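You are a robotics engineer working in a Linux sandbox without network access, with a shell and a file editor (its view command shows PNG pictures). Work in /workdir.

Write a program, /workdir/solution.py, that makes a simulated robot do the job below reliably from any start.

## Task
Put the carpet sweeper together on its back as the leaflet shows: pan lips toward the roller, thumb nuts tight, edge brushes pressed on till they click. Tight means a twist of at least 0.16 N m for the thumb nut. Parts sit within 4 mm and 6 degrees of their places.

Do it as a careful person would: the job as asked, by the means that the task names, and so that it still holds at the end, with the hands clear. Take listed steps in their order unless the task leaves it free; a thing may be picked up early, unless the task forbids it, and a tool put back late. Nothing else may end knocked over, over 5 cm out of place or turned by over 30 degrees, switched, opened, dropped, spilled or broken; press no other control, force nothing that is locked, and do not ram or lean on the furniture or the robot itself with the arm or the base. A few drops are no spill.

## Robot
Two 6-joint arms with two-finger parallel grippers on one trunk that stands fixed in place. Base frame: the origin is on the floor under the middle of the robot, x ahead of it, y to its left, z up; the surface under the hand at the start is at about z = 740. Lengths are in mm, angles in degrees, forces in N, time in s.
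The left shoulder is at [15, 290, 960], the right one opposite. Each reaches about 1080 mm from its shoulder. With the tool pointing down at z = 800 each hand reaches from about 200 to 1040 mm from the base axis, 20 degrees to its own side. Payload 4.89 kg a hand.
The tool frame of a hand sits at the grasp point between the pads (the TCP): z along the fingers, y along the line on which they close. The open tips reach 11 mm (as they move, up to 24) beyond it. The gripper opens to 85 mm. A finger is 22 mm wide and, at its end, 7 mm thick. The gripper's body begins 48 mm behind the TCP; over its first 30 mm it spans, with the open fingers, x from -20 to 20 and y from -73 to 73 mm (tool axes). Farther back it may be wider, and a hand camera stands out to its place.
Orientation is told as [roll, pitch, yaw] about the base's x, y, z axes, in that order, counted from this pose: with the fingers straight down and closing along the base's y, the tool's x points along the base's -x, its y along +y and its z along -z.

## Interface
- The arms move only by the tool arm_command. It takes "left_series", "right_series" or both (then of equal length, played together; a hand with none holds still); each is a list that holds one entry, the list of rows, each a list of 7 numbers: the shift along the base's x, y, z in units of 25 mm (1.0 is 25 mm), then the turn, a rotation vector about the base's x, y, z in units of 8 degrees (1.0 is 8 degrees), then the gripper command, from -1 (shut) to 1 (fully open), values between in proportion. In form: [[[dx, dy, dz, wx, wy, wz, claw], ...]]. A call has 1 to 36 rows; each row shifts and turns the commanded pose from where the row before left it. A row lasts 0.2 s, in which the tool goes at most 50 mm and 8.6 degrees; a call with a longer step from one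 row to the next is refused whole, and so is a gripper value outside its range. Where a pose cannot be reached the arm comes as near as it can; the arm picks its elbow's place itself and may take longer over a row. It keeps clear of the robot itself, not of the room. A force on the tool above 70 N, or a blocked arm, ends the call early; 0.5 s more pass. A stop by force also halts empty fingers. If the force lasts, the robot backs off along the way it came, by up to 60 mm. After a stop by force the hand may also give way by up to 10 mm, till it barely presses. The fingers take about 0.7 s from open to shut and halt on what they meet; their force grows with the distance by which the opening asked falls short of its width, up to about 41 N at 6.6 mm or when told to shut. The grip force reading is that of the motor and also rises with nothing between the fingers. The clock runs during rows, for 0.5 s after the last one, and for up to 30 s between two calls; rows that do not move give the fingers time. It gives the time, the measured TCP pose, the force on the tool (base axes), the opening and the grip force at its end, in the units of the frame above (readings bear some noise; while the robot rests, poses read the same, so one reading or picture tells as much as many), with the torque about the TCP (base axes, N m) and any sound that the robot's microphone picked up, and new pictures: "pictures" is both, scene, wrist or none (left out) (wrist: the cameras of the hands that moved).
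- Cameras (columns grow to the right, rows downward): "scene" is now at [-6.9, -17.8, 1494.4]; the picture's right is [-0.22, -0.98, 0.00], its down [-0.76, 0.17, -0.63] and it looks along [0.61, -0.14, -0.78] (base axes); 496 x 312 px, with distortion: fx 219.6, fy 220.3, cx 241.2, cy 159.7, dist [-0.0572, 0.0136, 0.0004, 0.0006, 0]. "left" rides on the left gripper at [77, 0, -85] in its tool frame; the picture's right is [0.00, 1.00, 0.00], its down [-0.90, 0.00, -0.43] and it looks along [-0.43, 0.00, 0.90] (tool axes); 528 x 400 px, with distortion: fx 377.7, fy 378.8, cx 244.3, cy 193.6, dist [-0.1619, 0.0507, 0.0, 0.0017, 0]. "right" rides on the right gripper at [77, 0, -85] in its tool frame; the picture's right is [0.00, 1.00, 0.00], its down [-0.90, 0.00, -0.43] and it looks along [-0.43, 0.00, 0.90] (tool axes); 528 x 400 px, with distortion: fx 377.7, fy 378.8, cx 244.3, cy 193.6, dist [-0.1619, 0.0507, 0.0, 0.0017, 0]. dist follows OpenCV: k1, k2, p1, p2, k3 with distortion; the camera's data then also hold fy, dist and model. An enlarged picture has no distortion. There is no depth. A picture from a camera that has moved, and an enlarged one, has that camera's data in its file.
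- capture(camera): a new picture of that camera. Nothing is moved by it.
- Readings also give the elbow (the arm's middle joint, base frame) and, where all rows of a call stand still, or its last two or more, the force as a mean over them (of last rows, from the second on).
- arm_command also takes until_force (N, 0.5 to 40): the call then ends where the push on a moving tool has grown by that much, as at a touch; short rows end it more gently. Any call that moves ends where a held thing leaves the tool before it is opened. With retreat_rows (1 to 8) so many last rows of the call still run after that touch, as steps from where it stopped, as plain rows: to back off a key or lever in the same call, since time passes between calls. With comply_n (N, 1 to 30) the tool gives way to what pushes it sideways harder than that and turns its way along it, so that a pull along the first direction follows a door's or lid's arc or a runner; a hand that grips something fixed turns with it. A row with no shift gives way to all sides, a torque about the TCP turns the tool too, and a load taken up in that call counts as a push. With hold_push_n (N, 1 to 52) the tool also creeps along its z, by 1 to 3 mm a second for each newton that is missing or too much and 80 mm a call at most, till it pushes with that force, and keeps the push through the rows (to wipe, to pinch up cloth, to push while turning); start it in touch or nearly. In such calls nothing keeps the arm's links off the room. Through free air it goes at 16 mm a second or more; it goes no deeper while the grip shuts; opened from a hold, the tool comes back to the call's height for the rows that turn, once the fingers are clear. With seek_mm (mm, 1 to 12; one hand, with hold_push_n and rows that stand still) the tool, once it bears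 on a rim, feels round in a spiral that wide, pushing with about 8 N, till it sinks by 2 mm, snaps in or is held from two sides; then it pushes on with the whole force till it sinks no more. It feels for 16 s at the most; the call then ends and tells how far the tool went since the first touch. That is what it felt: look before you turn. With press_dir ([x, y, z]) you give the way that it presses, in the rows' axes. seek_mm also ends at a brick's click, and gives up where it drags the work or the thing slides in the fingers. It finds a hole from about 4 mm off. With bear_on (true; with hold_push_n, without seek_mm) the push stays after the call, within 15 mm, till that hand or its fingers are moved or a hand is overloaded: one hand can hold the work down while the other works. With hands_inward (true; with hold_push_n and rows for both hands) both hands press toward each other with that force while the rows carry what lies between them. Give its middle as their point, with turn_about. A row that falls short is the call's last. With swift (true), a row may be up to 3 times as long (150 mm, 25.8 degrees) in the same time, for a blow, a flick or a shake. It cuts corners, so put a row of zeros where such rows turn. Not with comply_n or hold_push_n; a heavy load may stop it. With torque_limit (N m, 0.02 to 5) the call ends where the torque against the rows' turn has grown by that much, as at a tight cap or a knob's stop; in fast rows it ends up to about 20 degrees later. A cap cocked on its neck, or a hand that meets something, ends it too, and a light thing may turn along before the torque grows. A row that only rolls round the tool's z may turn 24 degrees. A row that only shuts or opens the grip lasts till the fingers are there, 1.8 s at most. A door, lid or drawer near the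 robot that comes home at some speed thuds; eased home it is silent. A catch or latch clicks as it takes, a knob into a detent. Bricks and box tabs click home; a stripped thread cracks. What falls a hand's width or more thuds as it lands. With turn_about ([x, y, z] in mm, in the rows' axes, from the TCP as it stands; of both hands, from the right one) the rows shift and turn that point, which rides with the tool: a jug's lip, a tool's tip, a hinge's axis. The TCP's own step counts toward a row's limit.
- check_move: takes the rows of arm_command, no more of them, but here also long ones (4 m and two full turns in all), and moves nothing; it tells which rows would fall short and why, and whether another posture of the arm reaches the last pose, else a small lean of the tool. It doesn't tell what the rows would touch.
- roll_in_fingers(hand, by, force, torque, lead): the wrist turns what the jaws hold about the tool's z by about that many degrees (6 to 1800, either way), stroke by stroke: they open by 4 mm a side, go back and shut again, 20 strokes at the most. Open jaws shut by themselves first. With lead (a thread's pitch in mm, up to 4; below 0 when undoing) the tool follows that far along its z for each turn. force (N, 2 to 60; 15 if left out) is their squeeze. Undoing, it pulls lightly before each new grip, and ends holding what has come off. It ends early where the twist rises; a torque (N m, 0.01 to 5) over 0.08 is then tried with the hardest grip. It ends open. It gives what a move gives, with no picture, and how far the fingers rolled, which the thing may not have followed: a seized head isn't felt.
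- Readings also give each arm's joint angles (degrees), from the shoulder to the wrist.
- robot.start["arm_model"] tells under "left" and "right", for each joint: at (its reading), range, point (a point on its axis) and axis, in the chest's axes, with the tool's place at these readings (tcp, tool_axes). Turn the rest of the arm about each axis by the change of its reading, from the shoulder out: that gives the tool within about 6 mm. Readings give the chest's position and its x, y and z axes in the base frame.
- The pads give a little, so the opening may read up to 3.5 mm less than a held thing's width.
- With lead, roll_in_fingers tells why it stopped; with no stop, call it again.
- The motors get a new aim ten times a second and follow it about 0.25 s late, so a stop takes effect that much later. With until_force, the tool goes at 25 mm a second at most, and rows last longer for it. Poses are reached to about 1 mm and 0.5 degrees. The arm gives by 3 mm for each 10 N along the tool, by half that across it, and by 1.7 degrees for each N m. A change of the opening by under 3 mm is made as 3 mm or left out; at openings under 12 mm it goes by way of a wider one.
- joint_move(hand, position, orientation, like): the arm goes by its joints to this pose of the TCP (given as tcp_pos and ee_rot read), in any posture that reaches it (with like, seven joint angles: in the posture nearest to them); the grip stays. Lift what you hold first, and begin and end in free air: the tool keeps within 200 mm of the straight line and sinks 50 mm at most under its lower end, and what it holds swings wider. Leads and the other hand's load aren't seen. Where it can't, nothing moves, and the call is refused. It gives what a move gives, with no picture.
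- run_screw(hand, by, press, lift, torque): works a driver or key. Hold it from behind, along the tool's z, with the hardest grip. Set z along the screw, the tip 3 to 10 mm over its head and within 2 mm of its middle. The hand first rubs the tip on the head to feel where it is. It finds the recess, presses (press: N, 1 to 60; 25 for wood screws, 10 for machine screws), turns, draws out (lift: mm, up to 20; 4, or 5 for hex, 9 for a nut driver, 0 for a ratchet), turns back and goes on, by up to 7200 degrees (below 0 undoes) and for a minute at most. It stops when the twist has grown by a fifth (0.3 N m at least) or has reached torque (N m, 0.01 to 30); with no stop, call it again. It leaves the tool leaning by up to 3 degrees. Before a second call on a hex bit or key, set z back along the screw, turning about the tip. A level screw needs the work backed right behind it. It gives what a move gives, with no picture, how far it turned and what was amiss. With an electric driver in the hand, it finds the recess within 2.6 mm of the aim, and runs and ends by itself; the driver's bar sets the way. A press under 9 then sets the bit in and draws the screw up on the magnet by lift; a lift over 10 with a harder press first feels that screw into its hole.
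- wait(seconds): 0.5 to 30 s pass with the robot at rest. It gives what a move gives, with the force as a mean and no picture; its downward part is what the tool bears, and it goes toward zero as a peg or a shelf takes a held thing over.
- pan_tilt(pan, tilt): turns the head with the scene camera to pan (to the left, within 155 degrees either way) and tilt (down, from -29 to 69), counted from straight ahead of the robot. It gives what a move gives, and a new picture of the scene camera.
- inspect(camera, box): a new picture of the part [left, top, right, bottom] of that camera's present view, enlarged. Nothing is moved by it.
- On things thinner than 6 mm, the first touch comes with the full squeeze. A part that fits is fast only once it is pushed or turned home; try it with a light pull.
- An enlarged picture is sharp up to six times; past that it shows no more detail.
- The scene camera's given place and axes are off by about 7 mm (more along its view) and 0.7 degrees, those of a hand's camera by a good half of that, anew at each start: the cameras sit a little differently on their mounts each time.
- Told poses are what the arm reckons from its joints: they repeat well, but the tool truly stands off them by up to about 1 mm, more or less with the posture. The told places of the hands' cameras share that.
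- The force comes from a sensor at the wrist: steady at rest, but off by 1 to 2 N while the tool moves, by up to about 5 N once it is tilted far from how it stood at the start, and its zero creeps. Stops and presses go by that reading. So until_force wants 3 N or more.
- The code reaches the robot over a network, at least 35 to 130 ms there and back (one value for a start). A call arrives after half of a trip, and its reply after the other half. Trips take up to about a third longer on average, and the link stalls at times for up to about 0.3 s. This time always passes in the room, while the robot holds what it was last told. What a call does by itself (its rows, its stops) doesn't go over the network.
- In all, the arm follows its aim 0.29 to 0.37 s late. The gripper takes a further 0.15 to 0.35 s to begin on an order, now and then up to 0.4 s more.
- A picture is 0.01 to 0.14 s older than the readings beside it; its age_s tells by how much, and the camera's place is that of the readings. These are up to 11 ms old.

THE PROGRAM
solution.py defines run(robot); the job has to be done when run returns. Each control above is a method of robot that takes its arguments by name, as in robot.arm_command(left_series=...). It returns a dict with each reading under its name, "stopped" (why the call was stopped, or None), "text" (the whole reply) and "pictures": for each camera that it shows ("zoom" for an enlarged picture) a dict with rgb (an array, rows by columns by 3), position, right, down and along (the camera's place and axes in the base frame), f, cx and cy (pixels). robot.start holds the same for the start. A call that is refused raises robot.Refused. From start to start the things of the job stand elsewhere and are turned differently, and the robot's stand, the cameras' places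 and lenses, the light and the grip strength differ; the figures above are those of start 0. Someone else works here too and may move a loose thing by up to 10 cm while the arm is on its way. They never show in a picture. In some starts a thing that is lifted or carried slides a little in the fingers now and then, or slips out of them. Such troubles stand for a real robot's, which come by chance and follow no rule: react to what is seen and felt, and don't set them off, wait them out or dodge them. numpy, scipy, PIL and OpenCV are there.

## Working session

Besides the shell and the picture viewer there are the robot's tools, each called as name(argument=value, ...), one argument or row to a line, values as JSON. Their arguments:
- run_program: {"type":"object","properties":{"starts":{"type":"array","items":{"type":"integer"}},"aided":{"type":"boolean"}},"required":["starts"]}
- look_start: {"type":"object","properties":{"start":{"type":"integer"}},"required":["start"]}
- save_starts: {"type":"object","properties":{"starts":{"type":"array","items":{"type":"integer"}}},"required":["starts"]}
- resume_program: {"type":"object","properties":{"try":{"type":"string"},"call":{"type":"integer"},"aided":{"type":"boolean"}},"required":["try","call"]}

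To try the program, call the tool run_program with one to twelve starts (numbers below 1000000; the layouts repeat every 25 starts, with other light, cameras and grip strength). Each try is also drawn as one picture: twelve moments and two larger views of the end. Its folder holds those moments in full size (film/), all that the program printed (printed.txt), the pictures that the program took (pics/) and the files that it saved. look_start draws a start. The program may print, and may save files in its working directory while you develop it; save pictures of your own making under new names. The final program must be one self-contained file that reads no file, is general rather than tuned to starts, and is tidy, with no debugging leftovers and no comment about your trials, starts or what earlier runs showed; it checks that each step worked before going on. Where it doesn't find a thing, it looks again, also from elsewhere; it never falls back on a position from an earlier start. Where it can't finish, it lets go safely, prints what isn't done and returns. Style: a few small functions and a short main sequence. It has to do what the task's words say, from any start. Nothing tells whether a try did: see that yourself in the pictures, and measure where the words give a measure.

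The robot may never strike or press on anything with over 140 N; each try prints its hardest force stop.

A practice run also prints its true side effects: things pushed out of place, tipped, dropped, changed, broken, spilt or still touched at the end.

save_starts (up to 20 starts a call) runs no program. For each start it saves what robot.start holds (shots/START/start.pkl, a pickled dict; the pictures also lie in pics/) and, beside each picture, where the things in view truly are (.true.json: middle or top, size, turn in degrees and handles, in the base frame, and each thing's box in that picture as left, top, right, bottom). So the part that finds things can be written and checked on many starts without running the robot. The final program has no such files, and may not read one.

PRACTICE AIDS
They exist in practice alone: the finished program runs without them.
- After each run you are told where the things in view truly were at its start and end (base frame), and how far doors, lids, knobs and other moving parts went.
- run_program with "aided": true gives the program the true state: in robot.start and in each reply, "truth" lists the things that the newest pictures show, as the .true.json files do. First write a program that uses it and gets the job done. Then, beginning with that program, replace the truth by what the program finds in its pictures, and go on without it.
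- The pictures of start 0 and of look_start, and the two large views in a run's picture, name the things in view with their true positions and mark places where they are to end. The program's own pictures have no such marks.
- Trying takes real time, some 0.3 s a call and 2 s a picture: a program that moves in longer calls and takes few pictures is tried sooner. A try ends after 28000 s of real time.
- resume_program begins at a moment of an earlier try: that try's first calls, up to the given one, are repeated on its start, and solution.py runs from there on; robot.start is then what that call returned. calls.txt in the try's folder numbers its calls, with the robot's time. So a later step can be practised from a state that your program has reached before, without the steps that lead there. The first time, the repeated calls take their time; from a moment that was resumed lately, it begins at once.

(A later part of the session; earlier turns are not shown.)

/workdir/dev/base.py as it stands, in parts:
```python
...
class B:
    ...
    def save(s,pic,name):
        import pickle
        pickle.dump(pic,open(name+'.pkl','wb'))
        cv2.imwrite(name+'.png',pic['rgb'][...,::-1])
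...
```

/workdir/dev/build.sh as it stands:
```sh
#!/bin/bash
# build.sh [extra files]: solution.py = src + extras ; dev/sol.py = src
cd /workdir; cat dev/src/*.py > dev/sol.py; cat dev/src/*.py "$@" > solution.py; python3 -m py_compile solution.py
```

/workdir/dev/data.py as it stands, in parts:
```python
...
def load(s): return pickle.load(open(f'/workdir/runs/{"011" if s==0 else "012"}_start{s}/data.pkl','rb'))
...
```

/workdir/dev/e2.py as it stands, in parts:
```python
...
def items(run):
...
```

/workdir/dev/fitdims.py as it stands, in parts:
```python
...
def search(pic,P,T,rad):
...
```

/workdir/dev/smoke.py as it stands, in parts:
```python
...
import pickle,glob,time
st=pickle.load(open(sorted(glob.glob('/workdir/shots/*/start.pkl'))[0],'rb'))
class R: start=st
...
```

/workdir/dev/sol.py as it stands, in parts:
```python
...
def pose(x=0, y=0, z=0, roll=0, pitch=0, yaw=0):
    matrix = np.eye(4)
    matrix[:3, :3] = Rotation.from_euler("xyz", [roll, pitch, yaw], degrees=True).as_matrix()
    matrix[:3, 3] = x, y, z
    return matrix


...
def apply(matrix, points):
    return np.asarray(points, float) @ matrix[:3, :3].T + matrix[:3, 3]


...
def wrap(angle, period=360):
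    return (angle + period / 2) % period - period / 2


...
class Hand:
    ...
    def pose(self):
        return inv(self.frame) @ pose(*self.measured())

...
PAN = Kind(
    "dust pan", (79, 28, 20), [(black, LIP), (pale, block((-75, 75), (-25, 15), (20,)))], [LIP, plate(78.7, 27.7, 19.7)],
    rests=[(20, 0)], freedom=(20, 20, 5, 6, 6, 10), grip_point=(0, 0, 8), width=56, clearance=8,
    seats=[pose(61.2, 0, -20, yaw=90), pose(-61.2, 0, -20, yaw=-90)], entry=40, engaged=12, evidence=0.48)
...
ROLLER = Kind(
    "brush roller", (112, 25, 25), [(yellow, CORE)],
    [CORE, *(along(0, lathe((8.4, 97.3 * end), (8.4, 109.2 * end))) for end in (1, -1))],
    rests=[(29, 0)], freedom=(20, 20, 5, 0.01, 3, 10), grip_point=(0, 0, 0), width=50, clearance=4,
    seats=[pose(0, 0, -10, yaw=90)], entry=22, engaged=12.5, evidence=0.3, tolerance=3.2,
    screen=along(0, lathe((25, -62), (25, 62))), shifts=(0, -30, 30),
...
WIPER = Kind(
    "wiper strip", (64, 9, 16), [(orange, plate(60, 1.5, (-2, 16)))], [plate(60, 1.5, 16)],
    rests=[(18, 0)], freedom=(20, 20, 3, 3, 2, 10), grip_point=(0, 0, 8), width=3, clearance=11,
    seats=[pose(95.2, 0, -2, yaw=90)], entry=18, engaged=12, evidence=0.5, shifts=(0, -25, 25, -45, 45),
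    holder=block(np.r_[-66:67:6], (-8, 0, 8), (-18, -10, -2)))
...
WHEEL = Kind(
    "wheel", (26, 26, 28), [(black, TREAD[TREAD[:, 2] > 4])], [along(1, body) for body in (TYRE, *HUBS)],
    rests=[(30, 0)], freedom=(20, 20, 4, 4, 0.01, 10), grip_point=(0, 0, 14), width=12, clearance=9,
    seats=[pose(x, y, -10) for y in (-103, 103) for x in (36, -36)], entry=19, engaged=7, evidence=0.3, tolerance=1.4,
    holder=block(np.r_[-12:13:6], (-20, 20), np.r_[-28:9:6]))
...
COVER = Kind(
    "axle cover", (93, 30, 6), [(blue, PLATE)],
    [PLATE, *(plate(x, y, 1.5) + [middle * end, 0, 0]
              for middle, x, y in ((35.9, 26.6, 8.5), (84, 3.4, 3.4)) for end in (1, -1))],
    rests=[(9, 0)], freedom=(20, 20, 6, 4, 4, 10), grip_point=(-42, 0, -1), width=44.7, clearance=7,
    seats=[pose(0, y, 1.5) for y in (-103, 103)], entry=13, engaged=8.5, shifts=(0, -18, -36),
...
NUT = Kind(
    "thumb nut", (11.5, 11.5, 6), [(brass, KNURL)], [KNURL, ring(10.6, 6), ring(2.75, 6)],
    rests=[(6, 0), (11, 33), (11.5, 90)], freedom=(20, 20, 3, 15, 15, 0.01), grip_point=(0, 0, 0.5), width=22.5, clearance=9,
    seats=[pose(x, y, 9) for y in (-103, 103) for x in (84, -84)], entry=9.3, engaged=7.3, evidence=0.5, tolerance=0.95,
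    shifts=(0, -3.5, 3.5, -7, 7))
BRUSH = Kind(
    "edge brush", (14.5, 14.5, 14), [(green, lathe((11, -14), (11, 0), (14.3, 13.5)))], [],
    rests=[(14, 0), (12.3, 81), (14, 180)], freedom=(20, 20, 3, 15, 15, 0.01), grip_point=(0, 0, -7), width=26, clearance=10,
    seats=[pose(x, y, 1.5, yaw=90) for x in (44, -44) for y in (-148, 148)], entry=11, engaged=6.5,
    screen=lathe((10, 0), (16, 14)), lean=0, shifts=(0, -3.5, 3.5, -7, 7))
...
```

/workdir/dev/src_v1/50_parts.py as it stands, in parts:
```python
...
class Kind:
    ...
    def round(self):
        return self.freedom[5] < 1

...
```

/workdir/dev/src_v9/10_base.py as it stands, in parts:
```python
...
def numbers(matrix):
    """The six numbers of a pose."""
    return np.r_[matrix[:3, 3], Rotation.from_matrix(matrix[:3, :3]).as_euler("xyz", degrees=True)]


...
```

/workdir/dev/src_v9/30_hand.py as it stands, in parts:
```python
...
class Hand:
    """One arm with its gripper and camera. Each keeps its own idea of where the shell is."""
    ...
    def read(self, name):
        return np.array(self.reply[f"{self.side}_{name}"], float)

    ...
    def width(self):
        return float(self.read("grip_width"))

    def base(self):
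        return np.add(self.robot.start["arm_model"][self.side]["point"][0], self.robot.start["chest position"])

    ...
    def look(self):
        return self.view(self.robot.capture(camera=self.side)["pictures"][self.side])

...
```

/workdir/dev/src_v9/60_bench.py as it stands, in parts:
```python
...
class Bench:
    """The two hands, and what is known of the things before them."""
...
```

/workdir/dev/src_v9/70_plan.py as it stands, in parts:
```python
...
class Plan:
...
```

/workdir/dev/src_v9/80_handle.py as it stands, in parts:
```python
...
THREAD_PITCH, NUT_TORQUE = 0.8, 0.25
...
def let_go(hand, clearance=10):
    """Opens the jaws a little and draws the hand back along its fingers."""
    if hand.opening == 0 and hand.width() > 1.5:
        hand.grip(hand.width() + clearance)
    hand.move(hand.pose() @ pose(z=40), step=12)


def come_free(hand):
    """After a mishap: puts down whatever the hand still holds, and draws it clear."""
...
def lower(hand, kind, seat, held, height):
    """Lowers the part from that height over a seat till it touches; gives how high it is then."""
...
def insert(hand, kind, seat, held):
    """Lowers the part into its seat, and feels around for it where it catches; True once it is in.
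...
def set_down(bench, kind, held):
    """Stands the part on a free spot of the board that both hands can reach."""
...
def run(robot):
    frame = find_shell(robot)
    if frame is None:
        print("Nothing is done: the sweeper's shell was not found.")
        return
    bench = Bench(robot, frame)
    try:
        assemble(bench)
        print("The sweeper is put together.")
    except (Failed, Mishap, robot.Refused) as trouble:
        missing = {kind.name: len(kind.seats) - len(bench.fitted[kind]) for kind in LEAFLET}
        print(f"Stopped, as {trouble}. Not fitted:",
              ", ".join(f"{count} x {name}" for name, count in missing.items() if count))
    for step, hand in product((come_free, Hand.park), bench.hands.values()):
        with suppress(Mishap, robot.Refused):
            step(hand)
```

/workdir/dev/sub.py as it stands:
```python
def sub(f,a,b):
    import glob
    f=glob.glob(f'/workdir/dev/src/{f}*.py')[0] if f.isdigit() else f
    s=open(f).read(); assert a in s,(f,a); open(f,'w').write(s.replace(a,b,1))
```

View /workdir/runs/030_start24/film.png

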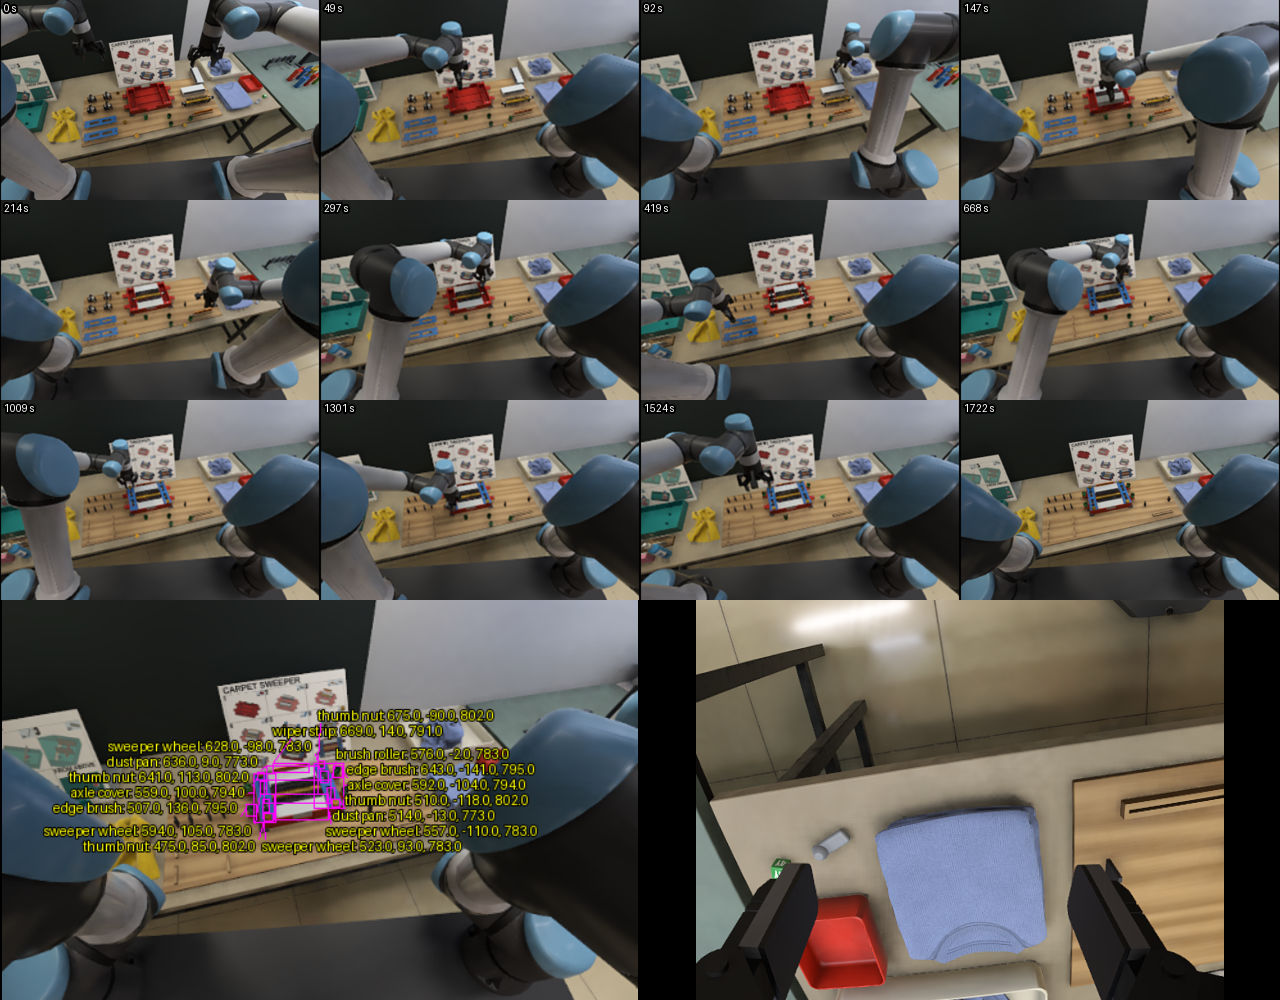

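```bash
cd /workdir && python3 - <<'EOF'
from PIL import Image, ImageDraw
ns=['556_zoom','558_zoom','570_zoom','572_zoom','589_zoom','593_zoom']
W=Image.new('RGB',(3*440,2*333))
for i,n in enumerate(ns):
    im=Image.open(f'runs/030_start24/pics/{n}.png').convert('RGB').resize((440,333)); ImageDraw.Draw(im).text((4,4),n,fill=(255,255,0)); W.paste(im,(i%3*440,i//3*333))
W.save('dev/stop24.png')
EOF
cat > dev/ends030.py <<'EOF'
# end poses as told by run 030: x y z yaw, in the order listed
from sol import *
D={20:"P800 -8 773 -97;P679 9 773 83;R740 0 783 -98;W692 -97 783 -97;W762 -107 783 -97;W718 107 783 -97;W789 98 783 -97;C727 -101 794 82;C753 102 794 83;S835 -12 791 -97;N810 -113 802;N670 113 802;N837 92 802;N644 -91 802;B716 153 795;B677 -141 795",
21:"P699 -107 773 78;P818 -133 773 -102;R759 -120 783 -102;W703 -213 783 -102;W745 -12 783 -102;W816 -27 783 -102;W772 -229 783 -102;C780 -20 794 78;C738 -221 794 -102;S851 -140 791 -102;N655 -203 802;N862 -37 802;N698 -2 802;B685 -256 795;B832 16 795;B746 34 795",
22:"P671 12 773 -83;P549 -2 773 97;R610 5 783 -83;W587 -102 783 -82;W632 112 783 -83;W658 -93 783 -82;W561 103 783 -83;C597 107 794 97;C623 -97 794 -83;S704 17 791 -83;N513 96 802;N680 118 802;N706 -86 802;N540 -108 802;B635 157 795;B672 -136 795",
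23:"P695 172 773 -77;P574 146 773 103;R634 159 783 -77;W576 251 783 -77;W623 50 783 -77;W646 268 783 -77;W693 66 783 -77;C657 58 794 103;C611 259 794 103;S727 180 791 -77;N576 40 802;N740 78 802;N529 240 802;N693 278 802;B711 25 795;B558 293 795",
24:"P636 9 773 -80;P514 -13 773 100;R576 -2 783 -80;W628 -98 783 -80;W557 -110 783 -80;W594 105 783 -80;W523 93 783 -80;C592 -104 794 -80;C559 100 794 99;S669 14 791 -80;N675 -90 802;N641 113 802;N510 -118 802;N475 85 802;B507 136 795;B643 -141 795",
200:"P695 -172 773 -104;P575 -141 773 76;R634 -157 783 -104;W625 -48 783 -104;W694 -66 783 -104;W575 -249 783 -104;W645 -266 783 -103;C660 -57 794 76;C610 -256 794 76;S727 -180 791 -104;N578 -37 802;N528 -237 802;N692 -277 802;B713 -24 795;B557 -290 795;B627 -3 795",
301:"P560 -169 773 76;P680 -199 773 -104;R620 -183 783 -104;W680 -93 783 -104;W631 -292 783 -104;W610 -75 783 -104;W561 -275 783 -104;C644 -84 794 76;C595 -283 794 76;S713 -206 791 -104;N726 -103 802;N563 -63 802;N677 -303 802;N514 -264 802;B628 -338 795;B542 -317 795",
402:"P555 -140 773 82;P677 -158 773 -98;R616 -148 783 -98;W665 -52 783 -98;W637 -255 783 -98;W594 -42 783 -98;W566 -246 783 -97;C629 -47 794 82;C602 -250 794 -98;S710 -162 791 -98;N519 -240 802;N685 -262 802;N546 -35 802;N713 -58 802;B552 -290 795;B679 -8 795",
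504:"P650 -40 773 93;P773 -31 773 -87;R711 -36 783 -87;W669 65 783 -86;W741 69 783 -86;W682 -141 783 -86;W754 -136 783 -86;C718 -139 794 -87;C706 67 794 93;S806 -30 791 -87;N621 63 802;N789 73 802;N634 -143 802;B676 -186 795;B659 110 795;B747 115 795",
607:"P642 -80 773 75;P759 -111 773 -105;R700 -96 783 -105;W639 -186 783 -105;W762 -6 783 -105;W692 13 783 -105;W708 -204 783 -105;C727 4 794 75;C673 -194 794 75;S792 -120 791 -105;N646 26 802;N593 -173 802;N755 -216 802;N808 -17 802;B705 -250 795;B696 59 795",
711:"P640 -35 773 87;P763 -42 773 -93;R702 -38 783 -93;W732 -142 783 -93;W660 -139 783 -93;W671 67 783 -93;W743 64 783 -93;C697 -140 794 87;C707 66 794 87;S797 -43 791 -93;N781 -145 802;N623 69 802;N791 61 802;N613 -136 802;B665 112 795;B650 -183 795",
813:"P666 -114 773 76;P783 -144 773 -105;R725 -128 783 -104;W715 -20 783 -105;W785 -38 783 -104;W664 -219 783 -104;W733 -237 783 -105;C750 -29 794 76;C699 -227 794 -104;S816 -153 791 -104;N617 -207 802;N832 -50 802;N780 -249 802;N669 -8 802;B730 -283 795;B645 -261 795"}
K=dict(P=PAN,R=ROLLER,W=WHEEL,C=COVER,S=WIPER,N=NUT,B=BRUSH)
def check(D):
  for s,t in D.items():
    it=[(K[p[0]],np.array(p[1:].split(),float)) for p in t.split(';')]
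    r=[v for k,v in it if k is ROLLER][0]; F0=pose(r[0],r[1],793,yaw=r[3]+90)
    seats=[min(k.seats,key=lambda q:norm(apply(F0,q[:3,3])-v[:3])) for k,v in it]
    fix=[(q,v) for q,(k,v) in zip(seats,it) if k.round]   # studs and pins give the shell's frame
    x=least_squares(lambda x:np.ravel([(apply(pose(x[0],x[1],793,yaw=x[2]),q[:3,3])-v[:3])[:2] for q,v in fix]),[r[0],r[1],r[3]+90]).x
    F=pose(x[0],x[1],793,yaw=x[2])
    e=[(norm(apply(F,q[:3,3])-v[:3]),k.name) for q,(k,v) in zip(seats,it)]
    a=max(abs(wrap(v[3]-x[2]+90*np.sign(q[0,3]),360)) if k is PAN else abs(wrap(v[3]-x[2]+90,180)) for q,(k,v) in zip(seats,it) if not k.round)
    print(s,'worst %.1f mm (%s)'%max(e),'worst yaw %.1f'%a,'distinct seats',len({id(q) for q in seats}))
if __name__=='__main__': check(D)
EOF
cd dev && python3 ends030.py
```

```text
20 worst 1.0 mm (axle cover) worst yaw 0.6 distinct seats 16
21 worst 1.0 mm (wheel) worst yaw 0.1 distinct seats 16
22 worst 0.9 mm (dust pan) worst yaw 0.6 distinct seats 16
23 worst 1.3 mm (dust pan) worst yaw 0.2 distinct seats 16
24 worst 1.5 mm (axle cover) worst yaw 0.6 distinct seats 16
200 worst 1.5 mm (dust pan) worst yaw 0.8 distinct seats 16
301 worst 1.3 mm (wheel) worst yaw 0.3 distinct seats 16
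402 worst 1.2 mm (dust pan) worst yaw 0.7 distinct seats 16
504 worst 1.3 mm (dust pan) worst yaw 0.6 distinct seats 16
607 worst 1.3 mm (axle cover) worst yaw 0.1 distinct seats 16
711 worst 1.2 mm (dust pan) worst yaw 0.1 distinct seats 16
813 worst 1.4 mm (axle cover) worst yaw 0.5 distinct seats 16
```

View /workdir/dev/stop24.png

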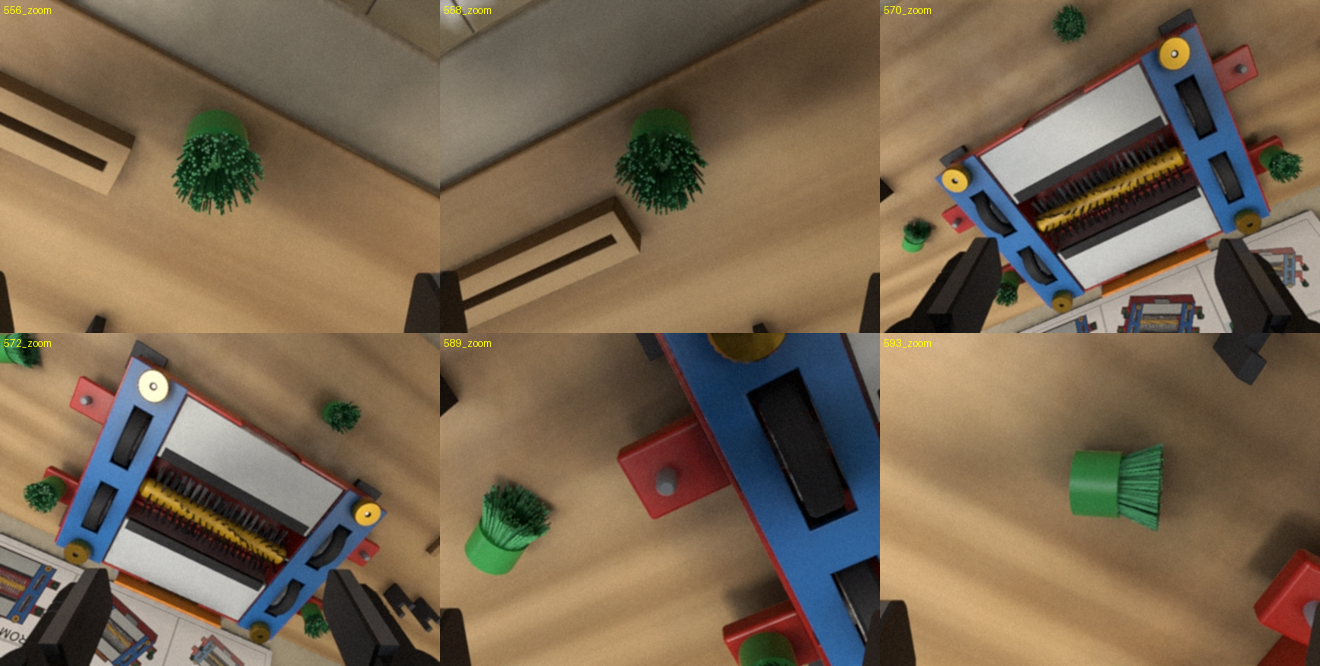

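```bash
cd /workdir && cat > solution.py <<'EOF'
import numpy as np
def run(robot):
    s = robot.start
    print("tcp", s["right_tcp_pos"], s["right_ee_rot"], "w", s["right_grip_width"], "F", s["right_wrist_force"])
    r = robot.capture(camera="right")
    for t in r.get("truth") or []:
        if t["name"] == "edge brush":
            print(t["centre"], "tilt", t["tilt"], "from tcp", np.round(np.array(t["centre"]) - s["right_tcp_pos"], 1))
    r = robot.arm_command(right_series=[[[0, 0, -0.16, 0, 0, 0, -1]] * 8], until_force=5, pictures="wrist")
    print(r["stopped"], r["right_tcp_pos"], r["right_wrist_force"])
EOF
```

```text
(no output)
```

resume_program(
  try="030_start24",
  call=508,
  aided=true,
)

```text
start 24: the program ran to its end; ended at 1494 s after 2 calls; force stops 0; side effects: cs brush is still touched; picture: runs/031_start24/film.png
truly, at the start (base frame, mm): dust pan middle [742.0, -360.0, 769.0], turned -177.0 degrees; dust pan middle [608.0, -301.0, 769.0], turned -80.0 degrees; brush roller middle [518.0, -311.0, 780.0], turned -80.0 degrees; sweeper wheel middle [587.0, 364.0, 780.0], turned -80.0 degrees; sweeper wheel middle [604.0, 266.0, 780.0], turned -80.0 degrees; sweeper wheel middle [503.0, 350.0, 780.0], turned -80.0 degrees; sweeper wheel middle [520.0, 252.0, 780.0], turned -80.0 degrees; axle cover middle [422.0, 286.0, 760.0], turned 10.0 degrees; axle cover middle [344.0, 273.0, 760.0], turned 10.0 degrees; wiper strip middle [440.0, -330.0, 767.0], turned -80.0 degrees; thumb nut middle [411.0, 142.0, 755.0], turned -80.0 degrees; thumb nut middle [639.0, 203.0, 755.0], turned -64.0 degrees; thumb nut middle [368.0, -203.0, 751.0], turned -156.0 degrees; thumb nut middle [325.0, 73.0, 752.0], turned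 8.0 degrees; edge brush middle [430.0, 19.0, 763.0], turned 142.0 degrees; edge brush middle [428.0, -119.0, 763.0], turned 175.0 degrees
truly, at the end (base frame, mm): dust pan middle [636.0, 9.0, 773.0], turned -80.0 degrees; dust pan middle [514.0, -13.0, 773.0], turned 100.0 degrees; brush roller middle [575.0, -2.0, 783.0], turned -80.0 degrees; sweeper wheel middle [628.0, -98.0, 783.0], turned -80.0 degrees; sweeper wheel middle [556.0, -110.0, 783.0], turned -80.0 degrees; sweeper wheel middle [593.0, 105.0, 783.0], turned -80.0 degrees; sweeper wheel middle [522.0, 93.0, 783.0], turned -80.0 degrees; axle cover middle [592.0, -104.0, 794.0], turned -80.0 degrees; axle cover middle [558.0, 100.0, 794.0], turned 99.0 degrees; wiper strip middle [669.0, 14.0, 791.0], turned -80.0 degrees; thumb nut middle [640.0, 113.0, 802.0], turned -59.0 degrees; thumb nut middle [509.0, -118.0, 802.0], turned -161.0 degrees; thumb nut middle [475.0, 85.0, 802.0], turned -3.0 degrees; edge brush middle [430.0, 19.0, 763.0], turned 142.0 degrees; edge brush middle [643.0, -141.0, 795.0], turned -95.0 degrees; edge brush middle [593.0, 151.0, 795.0], turned 178.0 degrees
tcp [556.4, -156.1, 839.2] [0.0, 0.3, -80.2] w 25.8 F [-0.6, -0.8, -0.2]
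[430.0, 19.0, 763.0] tilt 0 from tcp [-126.4  175.1  -76.2]
[643.0, -141.0, 795.0] tilt 0 from tcp [ 86.6  15.1 -44.2]
stopped in row 3 (right hand): the force on the tool changed by as much as was asked; the commanded pose now lies on the row's line, as far along as the tool got [556.3, -156.2, 836.6] [-0.1, -0.5, 0.1]
```

```bash
cd /workdir && cp dev/final_v9.py solution.py && ls -d runs/031* && ls runs/031*/pics | tail -6
```

```text
runs/031_start24
565_right.json
565_right.png
566_right.json
566_right.png
```

```bash
cd /workdir && python3 - <<'EOF'
from PIL import Image
W=Image.new('RGB',(1056,400))
for i,n in enumerate(['565','566']): W.paste(Image.open(f'runs/031_start24/pics/{n}_right.png').convert('RGB'),(528*i,0))
W.save('dev/stop24.png')
EOF
grep -h -A1 "took edge brush\|in_hand" runs/02[789]*/log.txt | grep "touch" | wc -l
python3 - <<'EOF'
import glob,re,numpy as np
# first touch height (TCP z, shell frame) of a brush beside its pin
z=[]
for f in glob.glob('/workdir/runs/02[0-9]*/log.txt')+glob.glob('/workdir/runs/01[89]*/log.txt'):
    L=open(f).read().split('\n')
    for i,l in enumerate(L[:-1]):
        m='took edge brush' in l and re.search(r'touch \[([^]]*)\] w ([\d.]+)',L[i+1])
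        if m:
            p=np.array(m[1].split(),float)
            if abs(abs(p[1])-148)<9 and abs(abs(p[0])-44)<9: z.append((p[2],f.split('/')[3],l.split()[-1],m[2]))
z.sort(); print(len(z),z[0],z[len(z)//2]); print(*z[-12:],sep='\n')
EOF
```

```text
553Traceback (most recent call last):
  File "<stdin>", line 11, in <module>
IndexError: list index out of range
```

View /workdir/dev/stop24.png

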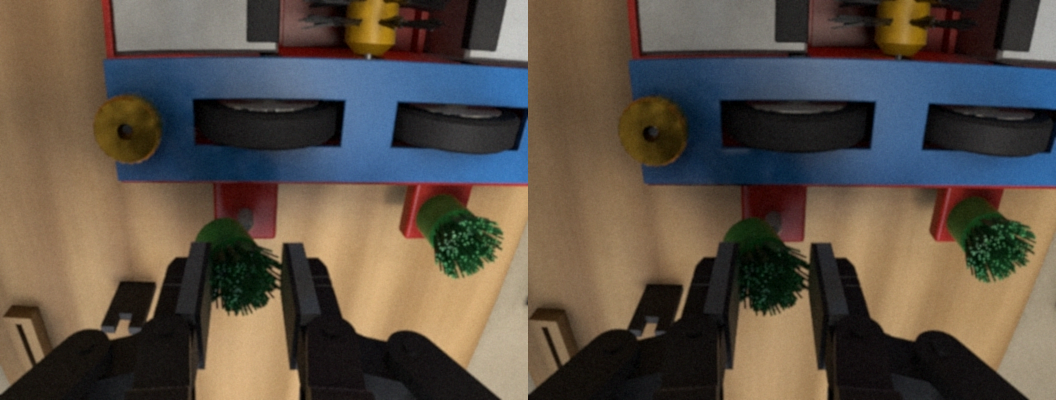

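```bash
cd /workdir && python3 - <<'EOF'
import glob,re,numpy as np
for name,px,py in (('edge brush',44,148),('thumb nut',84,103)):
    z=[]
    for f in sorted(glob.glob('/workdir/runs/02[0-9]*/log.txt')+glob.glob('/workdir/runs/01[89]*/log.txt')):
        L=open(f).read().split('\n'); g=None
        for i,l in enumerate(L[:-6]):
            m=re.search(r'plan Plan.*grasp\[([^]]*)\],seat\[([^]]*)\]',l)
            if m: g=float(m[1].split()[2])+float(m[2].split()[2])
            if 'took '+name in l and 'in_hand' in L[i+1]:
                T=[]
                for k in L[i+2:i+8]:
                    m=re.search(r'touch \[([^]]*)\]',k)
                    if not m: break
                    p=np.array(m[1].split(),float)
                    if T and np.linalg.norm(p[:2]-T[0][:2])>2.5: break
                    T.append(p)
                res=next((k.split(None,1)[1][:40] for k in L[i+2:i+120] if 'insert' in k or 'MISHAP' in k),'')
                if T: z.append((round(T[-1][2]-g-(11 if px==44 else 9.3),1),f.split('/')[3],res))
    z.sort(); print(name,len(z),'min',z[0],'median',z[len(z)//2][0]); print(*z[-7:],sep='\n')
EOF
```

```text
edge brush 181 min (np.float64(-13.1), '018_start10', 'insert True [-0.4 0.8 -2.1]') median -0.5
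(np.float64(0.7), '019_start7', 'insert True [0.2 0 2.5]')
(np.float64(0.7), '027_start63', 'insert True [-0.3 0.3 2.6]')
(np.float64(0.7), '027_start67', 'insert True [-0.1 0.2 2.4]')
(np.float64(0.9), '019_start15', 'insert True [-0.1 0.3 2.4]')
(np.float64(1.1), '027_start54', 'insert True [0.3 0.2 2.9]')
(np.float64(1.8), '029_start110', 'insert True [-0.1 0.1 3.4]')
(np.float64(2.1), '019_start15', 'insert True [-1.6 0 3.7]')Traceback (most recent call last):
  File "<stdin>", line 19, in <module>
IndexError: list index out of range
```

```bash
cd /workdir/dev && python3 - <<'EOF'
from sub import sub
sub('80','''THREAD_PITCH, NUT_TORQUE = 0.8, 0.25
''','''THREAD_PITCH, NUT_TORQUE = 0.8, 0.25
HOVER = 22.0   # a part is brought this far over where it may first touch, and goes on from there by feel
''')
sub('80','''    height, rim = kind.entry + 6, [kind.entry]
''','''    height, rim = kind.entry + HOVER - 3, [kind.entry]
''')
sub('80','''        error = np.clip(lower(hand, kind, beside, held, height + 3) - kind.entry, -4, 9)
''','''        error = max(-4, lower(hand, kind, beside, held, height + 3) - kind.entry)
        if error > 9:
            return False
''')
sub('80','pose(z=kind.entry + 22) @ plan.seat','pose(z=kind.entry + HOVER) @ plan.seat')
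EOF
cat > resume24.py <<'EOF'


def run(robot):
    np.set_printoptions(precision=1, suppress=True)
    bench = Bench(robot, pose(575.3, -2.4, 793, yaw=9.8))
    hand = bench.hand = bench.hands["right"]; hand.opening = 0; bench.hands["left"].parked = True
    seat = BRUSH.seats[2] @ pose(yaw=180)
    held = inv(hand.pose()) @ pose(z=BRUSH.entry + HOVER) @ seat
    print("held", numbers(held))
    c0 = Hand.command
    def c(self, rows, **k):
        try: return c0(self, rows, **k)
        finally: print(" ", list(k), numbers(self.pose())[:3], "w", self.width(), "F", self.read("wrist_force"), (self.reply["stopped"] or "")[30:60])
    Hand.command = c
    try:
        ok = insert(hand, BRUSH, seat, held); print("insert", ok); hand.look()
        let_go(hand, BRUSH.clearance) if ok else set_down(bench, BRUSH, held)
    except Mishap as m:
        print("mishap", m); come_free(hand)
    hand.look()
EOF
cd /workdir && python3 - <<'EOF'
import pickle,glob
s=pickle.load(open(sorted(glob.glob('shots/*/start.pkl'))[0],'rb'))
m={k:{'point':[list(map(float,v['point'][0]))]} for k,v in s['arm_model'].items() if k in('left','right')}
t=open('dev/resume24.py').read().replace("    bench = Bench(",f"    robot.start.setdefault('arm_model',{m})\n    bench = Bench(")
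open('dev/resume24.py','w').write(t)
EOF
dev/build.sh dev/resume24.py
```

```text
(no output)
```

resume_program(
  try="030_start24",
  call=508,
  aided=true,
)

```text
start 24: the program ran to its end; ended at 1530 s after 24 calls; force stops 0; side effects: none; picture: runs/032_start24/film.png
truly, at the start (base frame, mm): dust pan middle [742.0, -360.0, 769.0], turned -177.0 degrees; dust pan middle [608.0, -301.0, 769.0], turned -80.0 degrees; brush roller middle [518.0, -311.0, 780.0], turned -80.0 degrees; sweeper wheel middle [587.0, 364.0, 780.0], turned -80.0 degrees; sweeper wheel middle [604.0, 266.0, 780.0], turned -80.0 degrees; sweeper wheel middle [503.0, 350.0, 780.0], turned -80.0 degrees; sweeper wheel middle [520.0, 252.0, 780.0], turned -80.0 degrees; axle cover middle [422.0, 286.0, 760.0], turned 10.0 degrees; axle cover middle [344.0, 273.0, 760.0], turned 10.0 degrees; wiper strip middle [440.0, -330.0, 767.0], turned -80.0 degrees; thumb nut middle [411.0, 142.0, 755.0], turned -80.0 degrees; thumb nut middle [639.0, 203.0, 755.0], turned -64.0 degrees; thumb nut middle [368.0, -203.0, 751.0], turned -156.0 degrees; thumb nut middle [325.0, 73.0, 752.0], turned 8.0 degrees; edge brush middle [430.0, 19.0, 763.0], turned 142.0 degrees; edge brush middle [428.0, -119.0, 763.0], turned 175.0 degrees
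truly, at the end (base frame, mm): dust pan middle [636.0, 9.0, 773.0], turned -80.0 degrees; dust pan middle [514.0, -13.0, 773.0], turned 100.0 degrees; brush roller middle [575.0, -2.0, 783.0], turned -80.0 degrees; sweeper wheel middle [593.0, 105.0, 783.0], turned -80.0 degrees; sweeper wheel middle [522.0, 93.0, 783.0], turned -80.0 degrees; axle cover middle [558.0, 100.0, 794.0], turned 99.0 degrees; wiper strip middle [669.0, 14.0, 791.0], turned -80.0 degrees; thumb nut middle [640.0, 113.0, 802.0], turned -59.0 degrees; thumb nut middle [475.0, 85.0, 802.0], turned -3.0 degrees; edge brush middle [430.0, 19.0, 763.0], turned 142.0 degrees; edge brush middle [593.0, 151.0, 795.0], turned 178.0 degrees; edge brush middle [416.0, -68.0, 763.0], turned -125.0 degrees; sweeper work board middle [523.0, -11.0, 763.0], turned -80.0 degrees; sweeper hood middle [579.0, -1.0, 777.0], turned -80.0 degrees; glass spray bottle middle [259.0, 664.0, 816.0], turned -68.0 degrees; short divider middle [344.0, 718.0, 765.0], turned -80.0 degrees
held [ -0.2   0.8 -11.7   0.   -0.3  -0. ]
  [] [ -39.4 -148.6   46.1] w 25.8 F [-0.8 -0.2 -0.5] 
  ['until_force'] [ -39.1 -148.6   42.1] w 25.8 F [ 0.3 -0.8  0. ]  the force on the tool changed
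  ['until_force'] [ -39.1 -148.6   42.1] w 25.8 F [ 0.3 -0.8 -0.2]  the force on the tool changed
insert False
  [] [-145.  -150.3   26.5] w 25.8 F [ 0.1 -0.5  0. ] 
  ['until_force'] [-144.3 -150.2    1.1] w 25.8 F [-0.1  0.   0.8]  the force on the tool changed
  ['until_force'] [-144.4 -150.2    1.1] w 25.8 F [ 0.1  0.  -0.3]  the force on the tool changed
  [] [-195.1 -151.2   27. ] w 25.8 F [ 0.2 -0.3  0.3] 
  ['until_force'] [-194.8 -151.2    1.1] w 25.8 F [ 0.  -0.4  0.5]  the force on the tool changed
  ['until_force'] [-194.8 -151.2    1.1] w 25.8 F [-0.1 -0.6  0.3]  the force on the tool changed
  [] [-195.2  -76.    27.2] w 25.8 F [ 0.  -0.6  0.1] 
  ['until_force'] [-194.4  -76.     1.1] w 25.8 F [-0.2 -0.2  0.5]  the force on the tool changed
  ['until_force'] [-194.4  -76.     1.1] w 25.8 F [ 0.2 -0.3  0.6]  the force on the tool changed
  [] [-195.1  -50.2   26.9] w 25.8 F [-0.3  0.   0.1] 
  ['until_force'] [-195.1  -50.3    1.1] w 25.8 F [ 0.  -0.3  1.5]  the force on the tool changed
  ['until_force'] [-195.1  -50.4    1.1] w 25.8 F [ 0.  -0.2  1. ]  the force on the tool changed
  [] [-169.5  -26.1   27. ] w 25.8 F [-0.4 -0.7 -0.2] 
  ['until_force'] [-169.6  -26.2    1. ] w 25.8 F [-0.2 -0.2  1.4]  the force on the tool changed
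  ['until_force'] [-169.6  -26.1    1. ] w 25.8 F [-0.5  0.1  1.6]  the force on the tool changed
mishap there is no room to set the edge brush down
  [] [-169.6  -26.2    1. ] w 25.8 F [-0.6 -0.3  0.4] 
  ['until_force'] [-169.6  -26.1    1. ] w 25.8 F [-0.5 -0.2  1. ]  the force on the tool changed
  [] [-169.7  -26.2    1. ] w 36.5 F [-0.6 -0.2  0.5] 
  [] [-169.7  -26.3   41.1] w 36.5 F [ 0.2  0.  -0.3]
```

```bash
cd /workdir && dev/build.sh && diff dev/final_v9.py solution.py; ls runs/032*/pics
```

```text
1093a1094
> HOVER = 22.0   # a part is brought this far over where it may first touch, and goes on from there by feel
1186c1187
<     height, rim = kind.entry + 6, [kind.entry]
---
>     height, rim = kind.entry + HOVER - 3, [kind.entry]
1189c1190,1192
<         error = np.clip(lower(hand, kind, beside, held, height + 3) - kind.entry, -4, 9)
---
>         error = max(-4, lower(hand, kind, beside, held, height + 3) - kind.entry)
>         if error > 9:
>             return False
1262c1265
<         hand.travel(pose(z=kind.entry + 22) @ plan.seat @ plan.grasp, 60 if kind.round else TRAVEL_HEIGHT)
---
>         hand.travel(pose(z=kind.entry + HOVER) @ plan.seat @ plan.grasp, 60 if kind.round else TRAVEL_HEIGHT)
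569_right.json
569_right.png
589_right.json
589_right.png
```

```bash
cd /workdir/dev && python3 - <<'EOF'
from sub import sub
sub('80','''    for _, spot in sorted(options, key=first)[:40:8]:
''','''    met = np.inf
    for _, spot in sorted(options, key=first)[:40:8]:
''')
sub('80','''        if (hand.pose() @ held)[2, 3] < spot[2, 3] + 8:
''','''        before, met = met, (hand.pose() @ held)[2, 3] - spot[2, 3]
        if met < 8 or abs(met - before) < 1:   # the same height twice is the board, with the part hanging low
''')
EOF
cd /workdir && dev/build.sh && cp solution.py dev/final_v10.py && rm -rf dev/src_v10 && cp -r dev/src dev/src_v10 && sed -n '/^def lower/,/^def drag_out/p' solution.py; grep -c "^def run" solution.py
```

```text
def lower(hand, kind, seat, held, height):
    """Lowers the part from that height over a seat till it touches; gives how high it is then."""
    target = seat @ inv(held)
    hand.move(pose(z=height) @ target, step=10)
    hand.feel(pose(z=-1.5) @ target)
    check_hold(hand, kind)
    return (hand.pose() @ held)[2, 3] - seat[2, 3]


def ease_home(hand):
    """A strip that has caught with one end dips into the slot with the other: slides it till that meets the slot's end."""
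    hand.feel(pose(z=-9) @ hand.pose(), force=10, step=2)
    start = pose(z=2.5) @ hand.pose()
    hand.move(start)
    for way in (1, -1):
        if not hand.move(pose(y=10 * way) @ start, step=1.2, until_force=4):
            hand.feel(pose(0, -3.2 * way, -14) @ hand.pose(), force=10, step=2)
            return


def insert(hand, kind, seat, held):
    """Lowers the part into its seat, and feels around for it where it catches; True once it is in.

    A part with a hole is first set on its pin off centre, which tells just how low it hangs in the fingers.
    """
    height, rim = kind.entry + HOVER - 3, [kind.entry]
    if kind.round:
        beside = pose(*5.5 * hand.pose()[:3, 1]) @ seat
        error = max(-4, lower(hand, kind, beside, held, height + 3) - kind.entry)
        if error > 9:
            return False
        seat, height = pose(z=error) @ seat, kind.entry
    for offset in SEARCH:
        height = lower(hand, kind, pose(*offset) @ seat, held, height + 3)
        if height < kind.engaged + np.clip(np.median(rim) - kind.entry, 0, 0 if kind.round else 6):
            if kind is WIPER and height > 4:
                ease_home(hand)
            return True
        rim.append(height)
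    return False


def set_down(bench, kind, held):
    """Stands the part on a free spot of the board that both hands can reach."""
    hand, clutter, (grip, _) = bench.hand, bench.clutter(), upright(kind, inv(held))
    options = []
    for x, y, yaw in product(range(-195, 100, 25), range(-350, 351, 25), (0, 90, -90)):
        spot = pose(x, y, BOARD + kind.size[2], yaw=yaw)
        room = clutter.query(kind.solid(spot)[::5], distance_upper_bound=50)[0].min()
        if room > 6 and np.all(ground(apply(spot, kind.box(15))) == BOARD):
            cost = 3 * max(0, 32 - room) + 0.03 * apart(spot, hand.pose()) + awkwardness(hand, spot @ grip)
            cost += crowding(clutter, spot @ grip, kind.width + 20)
            options.append((cost + sum(min(awkwardness(other, spot), 60) for other in bench.hands.values()), spot))
    met = np.inf
    for _, spot in sorted(options, key=first)[:40:8]:
        hand.travel(pose(z=45) @ spot @ grip)
        hand.feel(pose(z=-6) @ spot @ grip, force=4)
        before, met = met, (hand.pose() @ held)[2, 3] - spot[2, 3]
        if met < 8 or abs(met - before) < 1:   # the same height twice is the board, with the part hanging low
            break
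    else:
        raise Mishap(f"there is no room to set the {kind.name} down")
    bench.note(kind, hand.pose() @ held)
    let_go(hand)


def drag_out(bench, kind, part):
1
```

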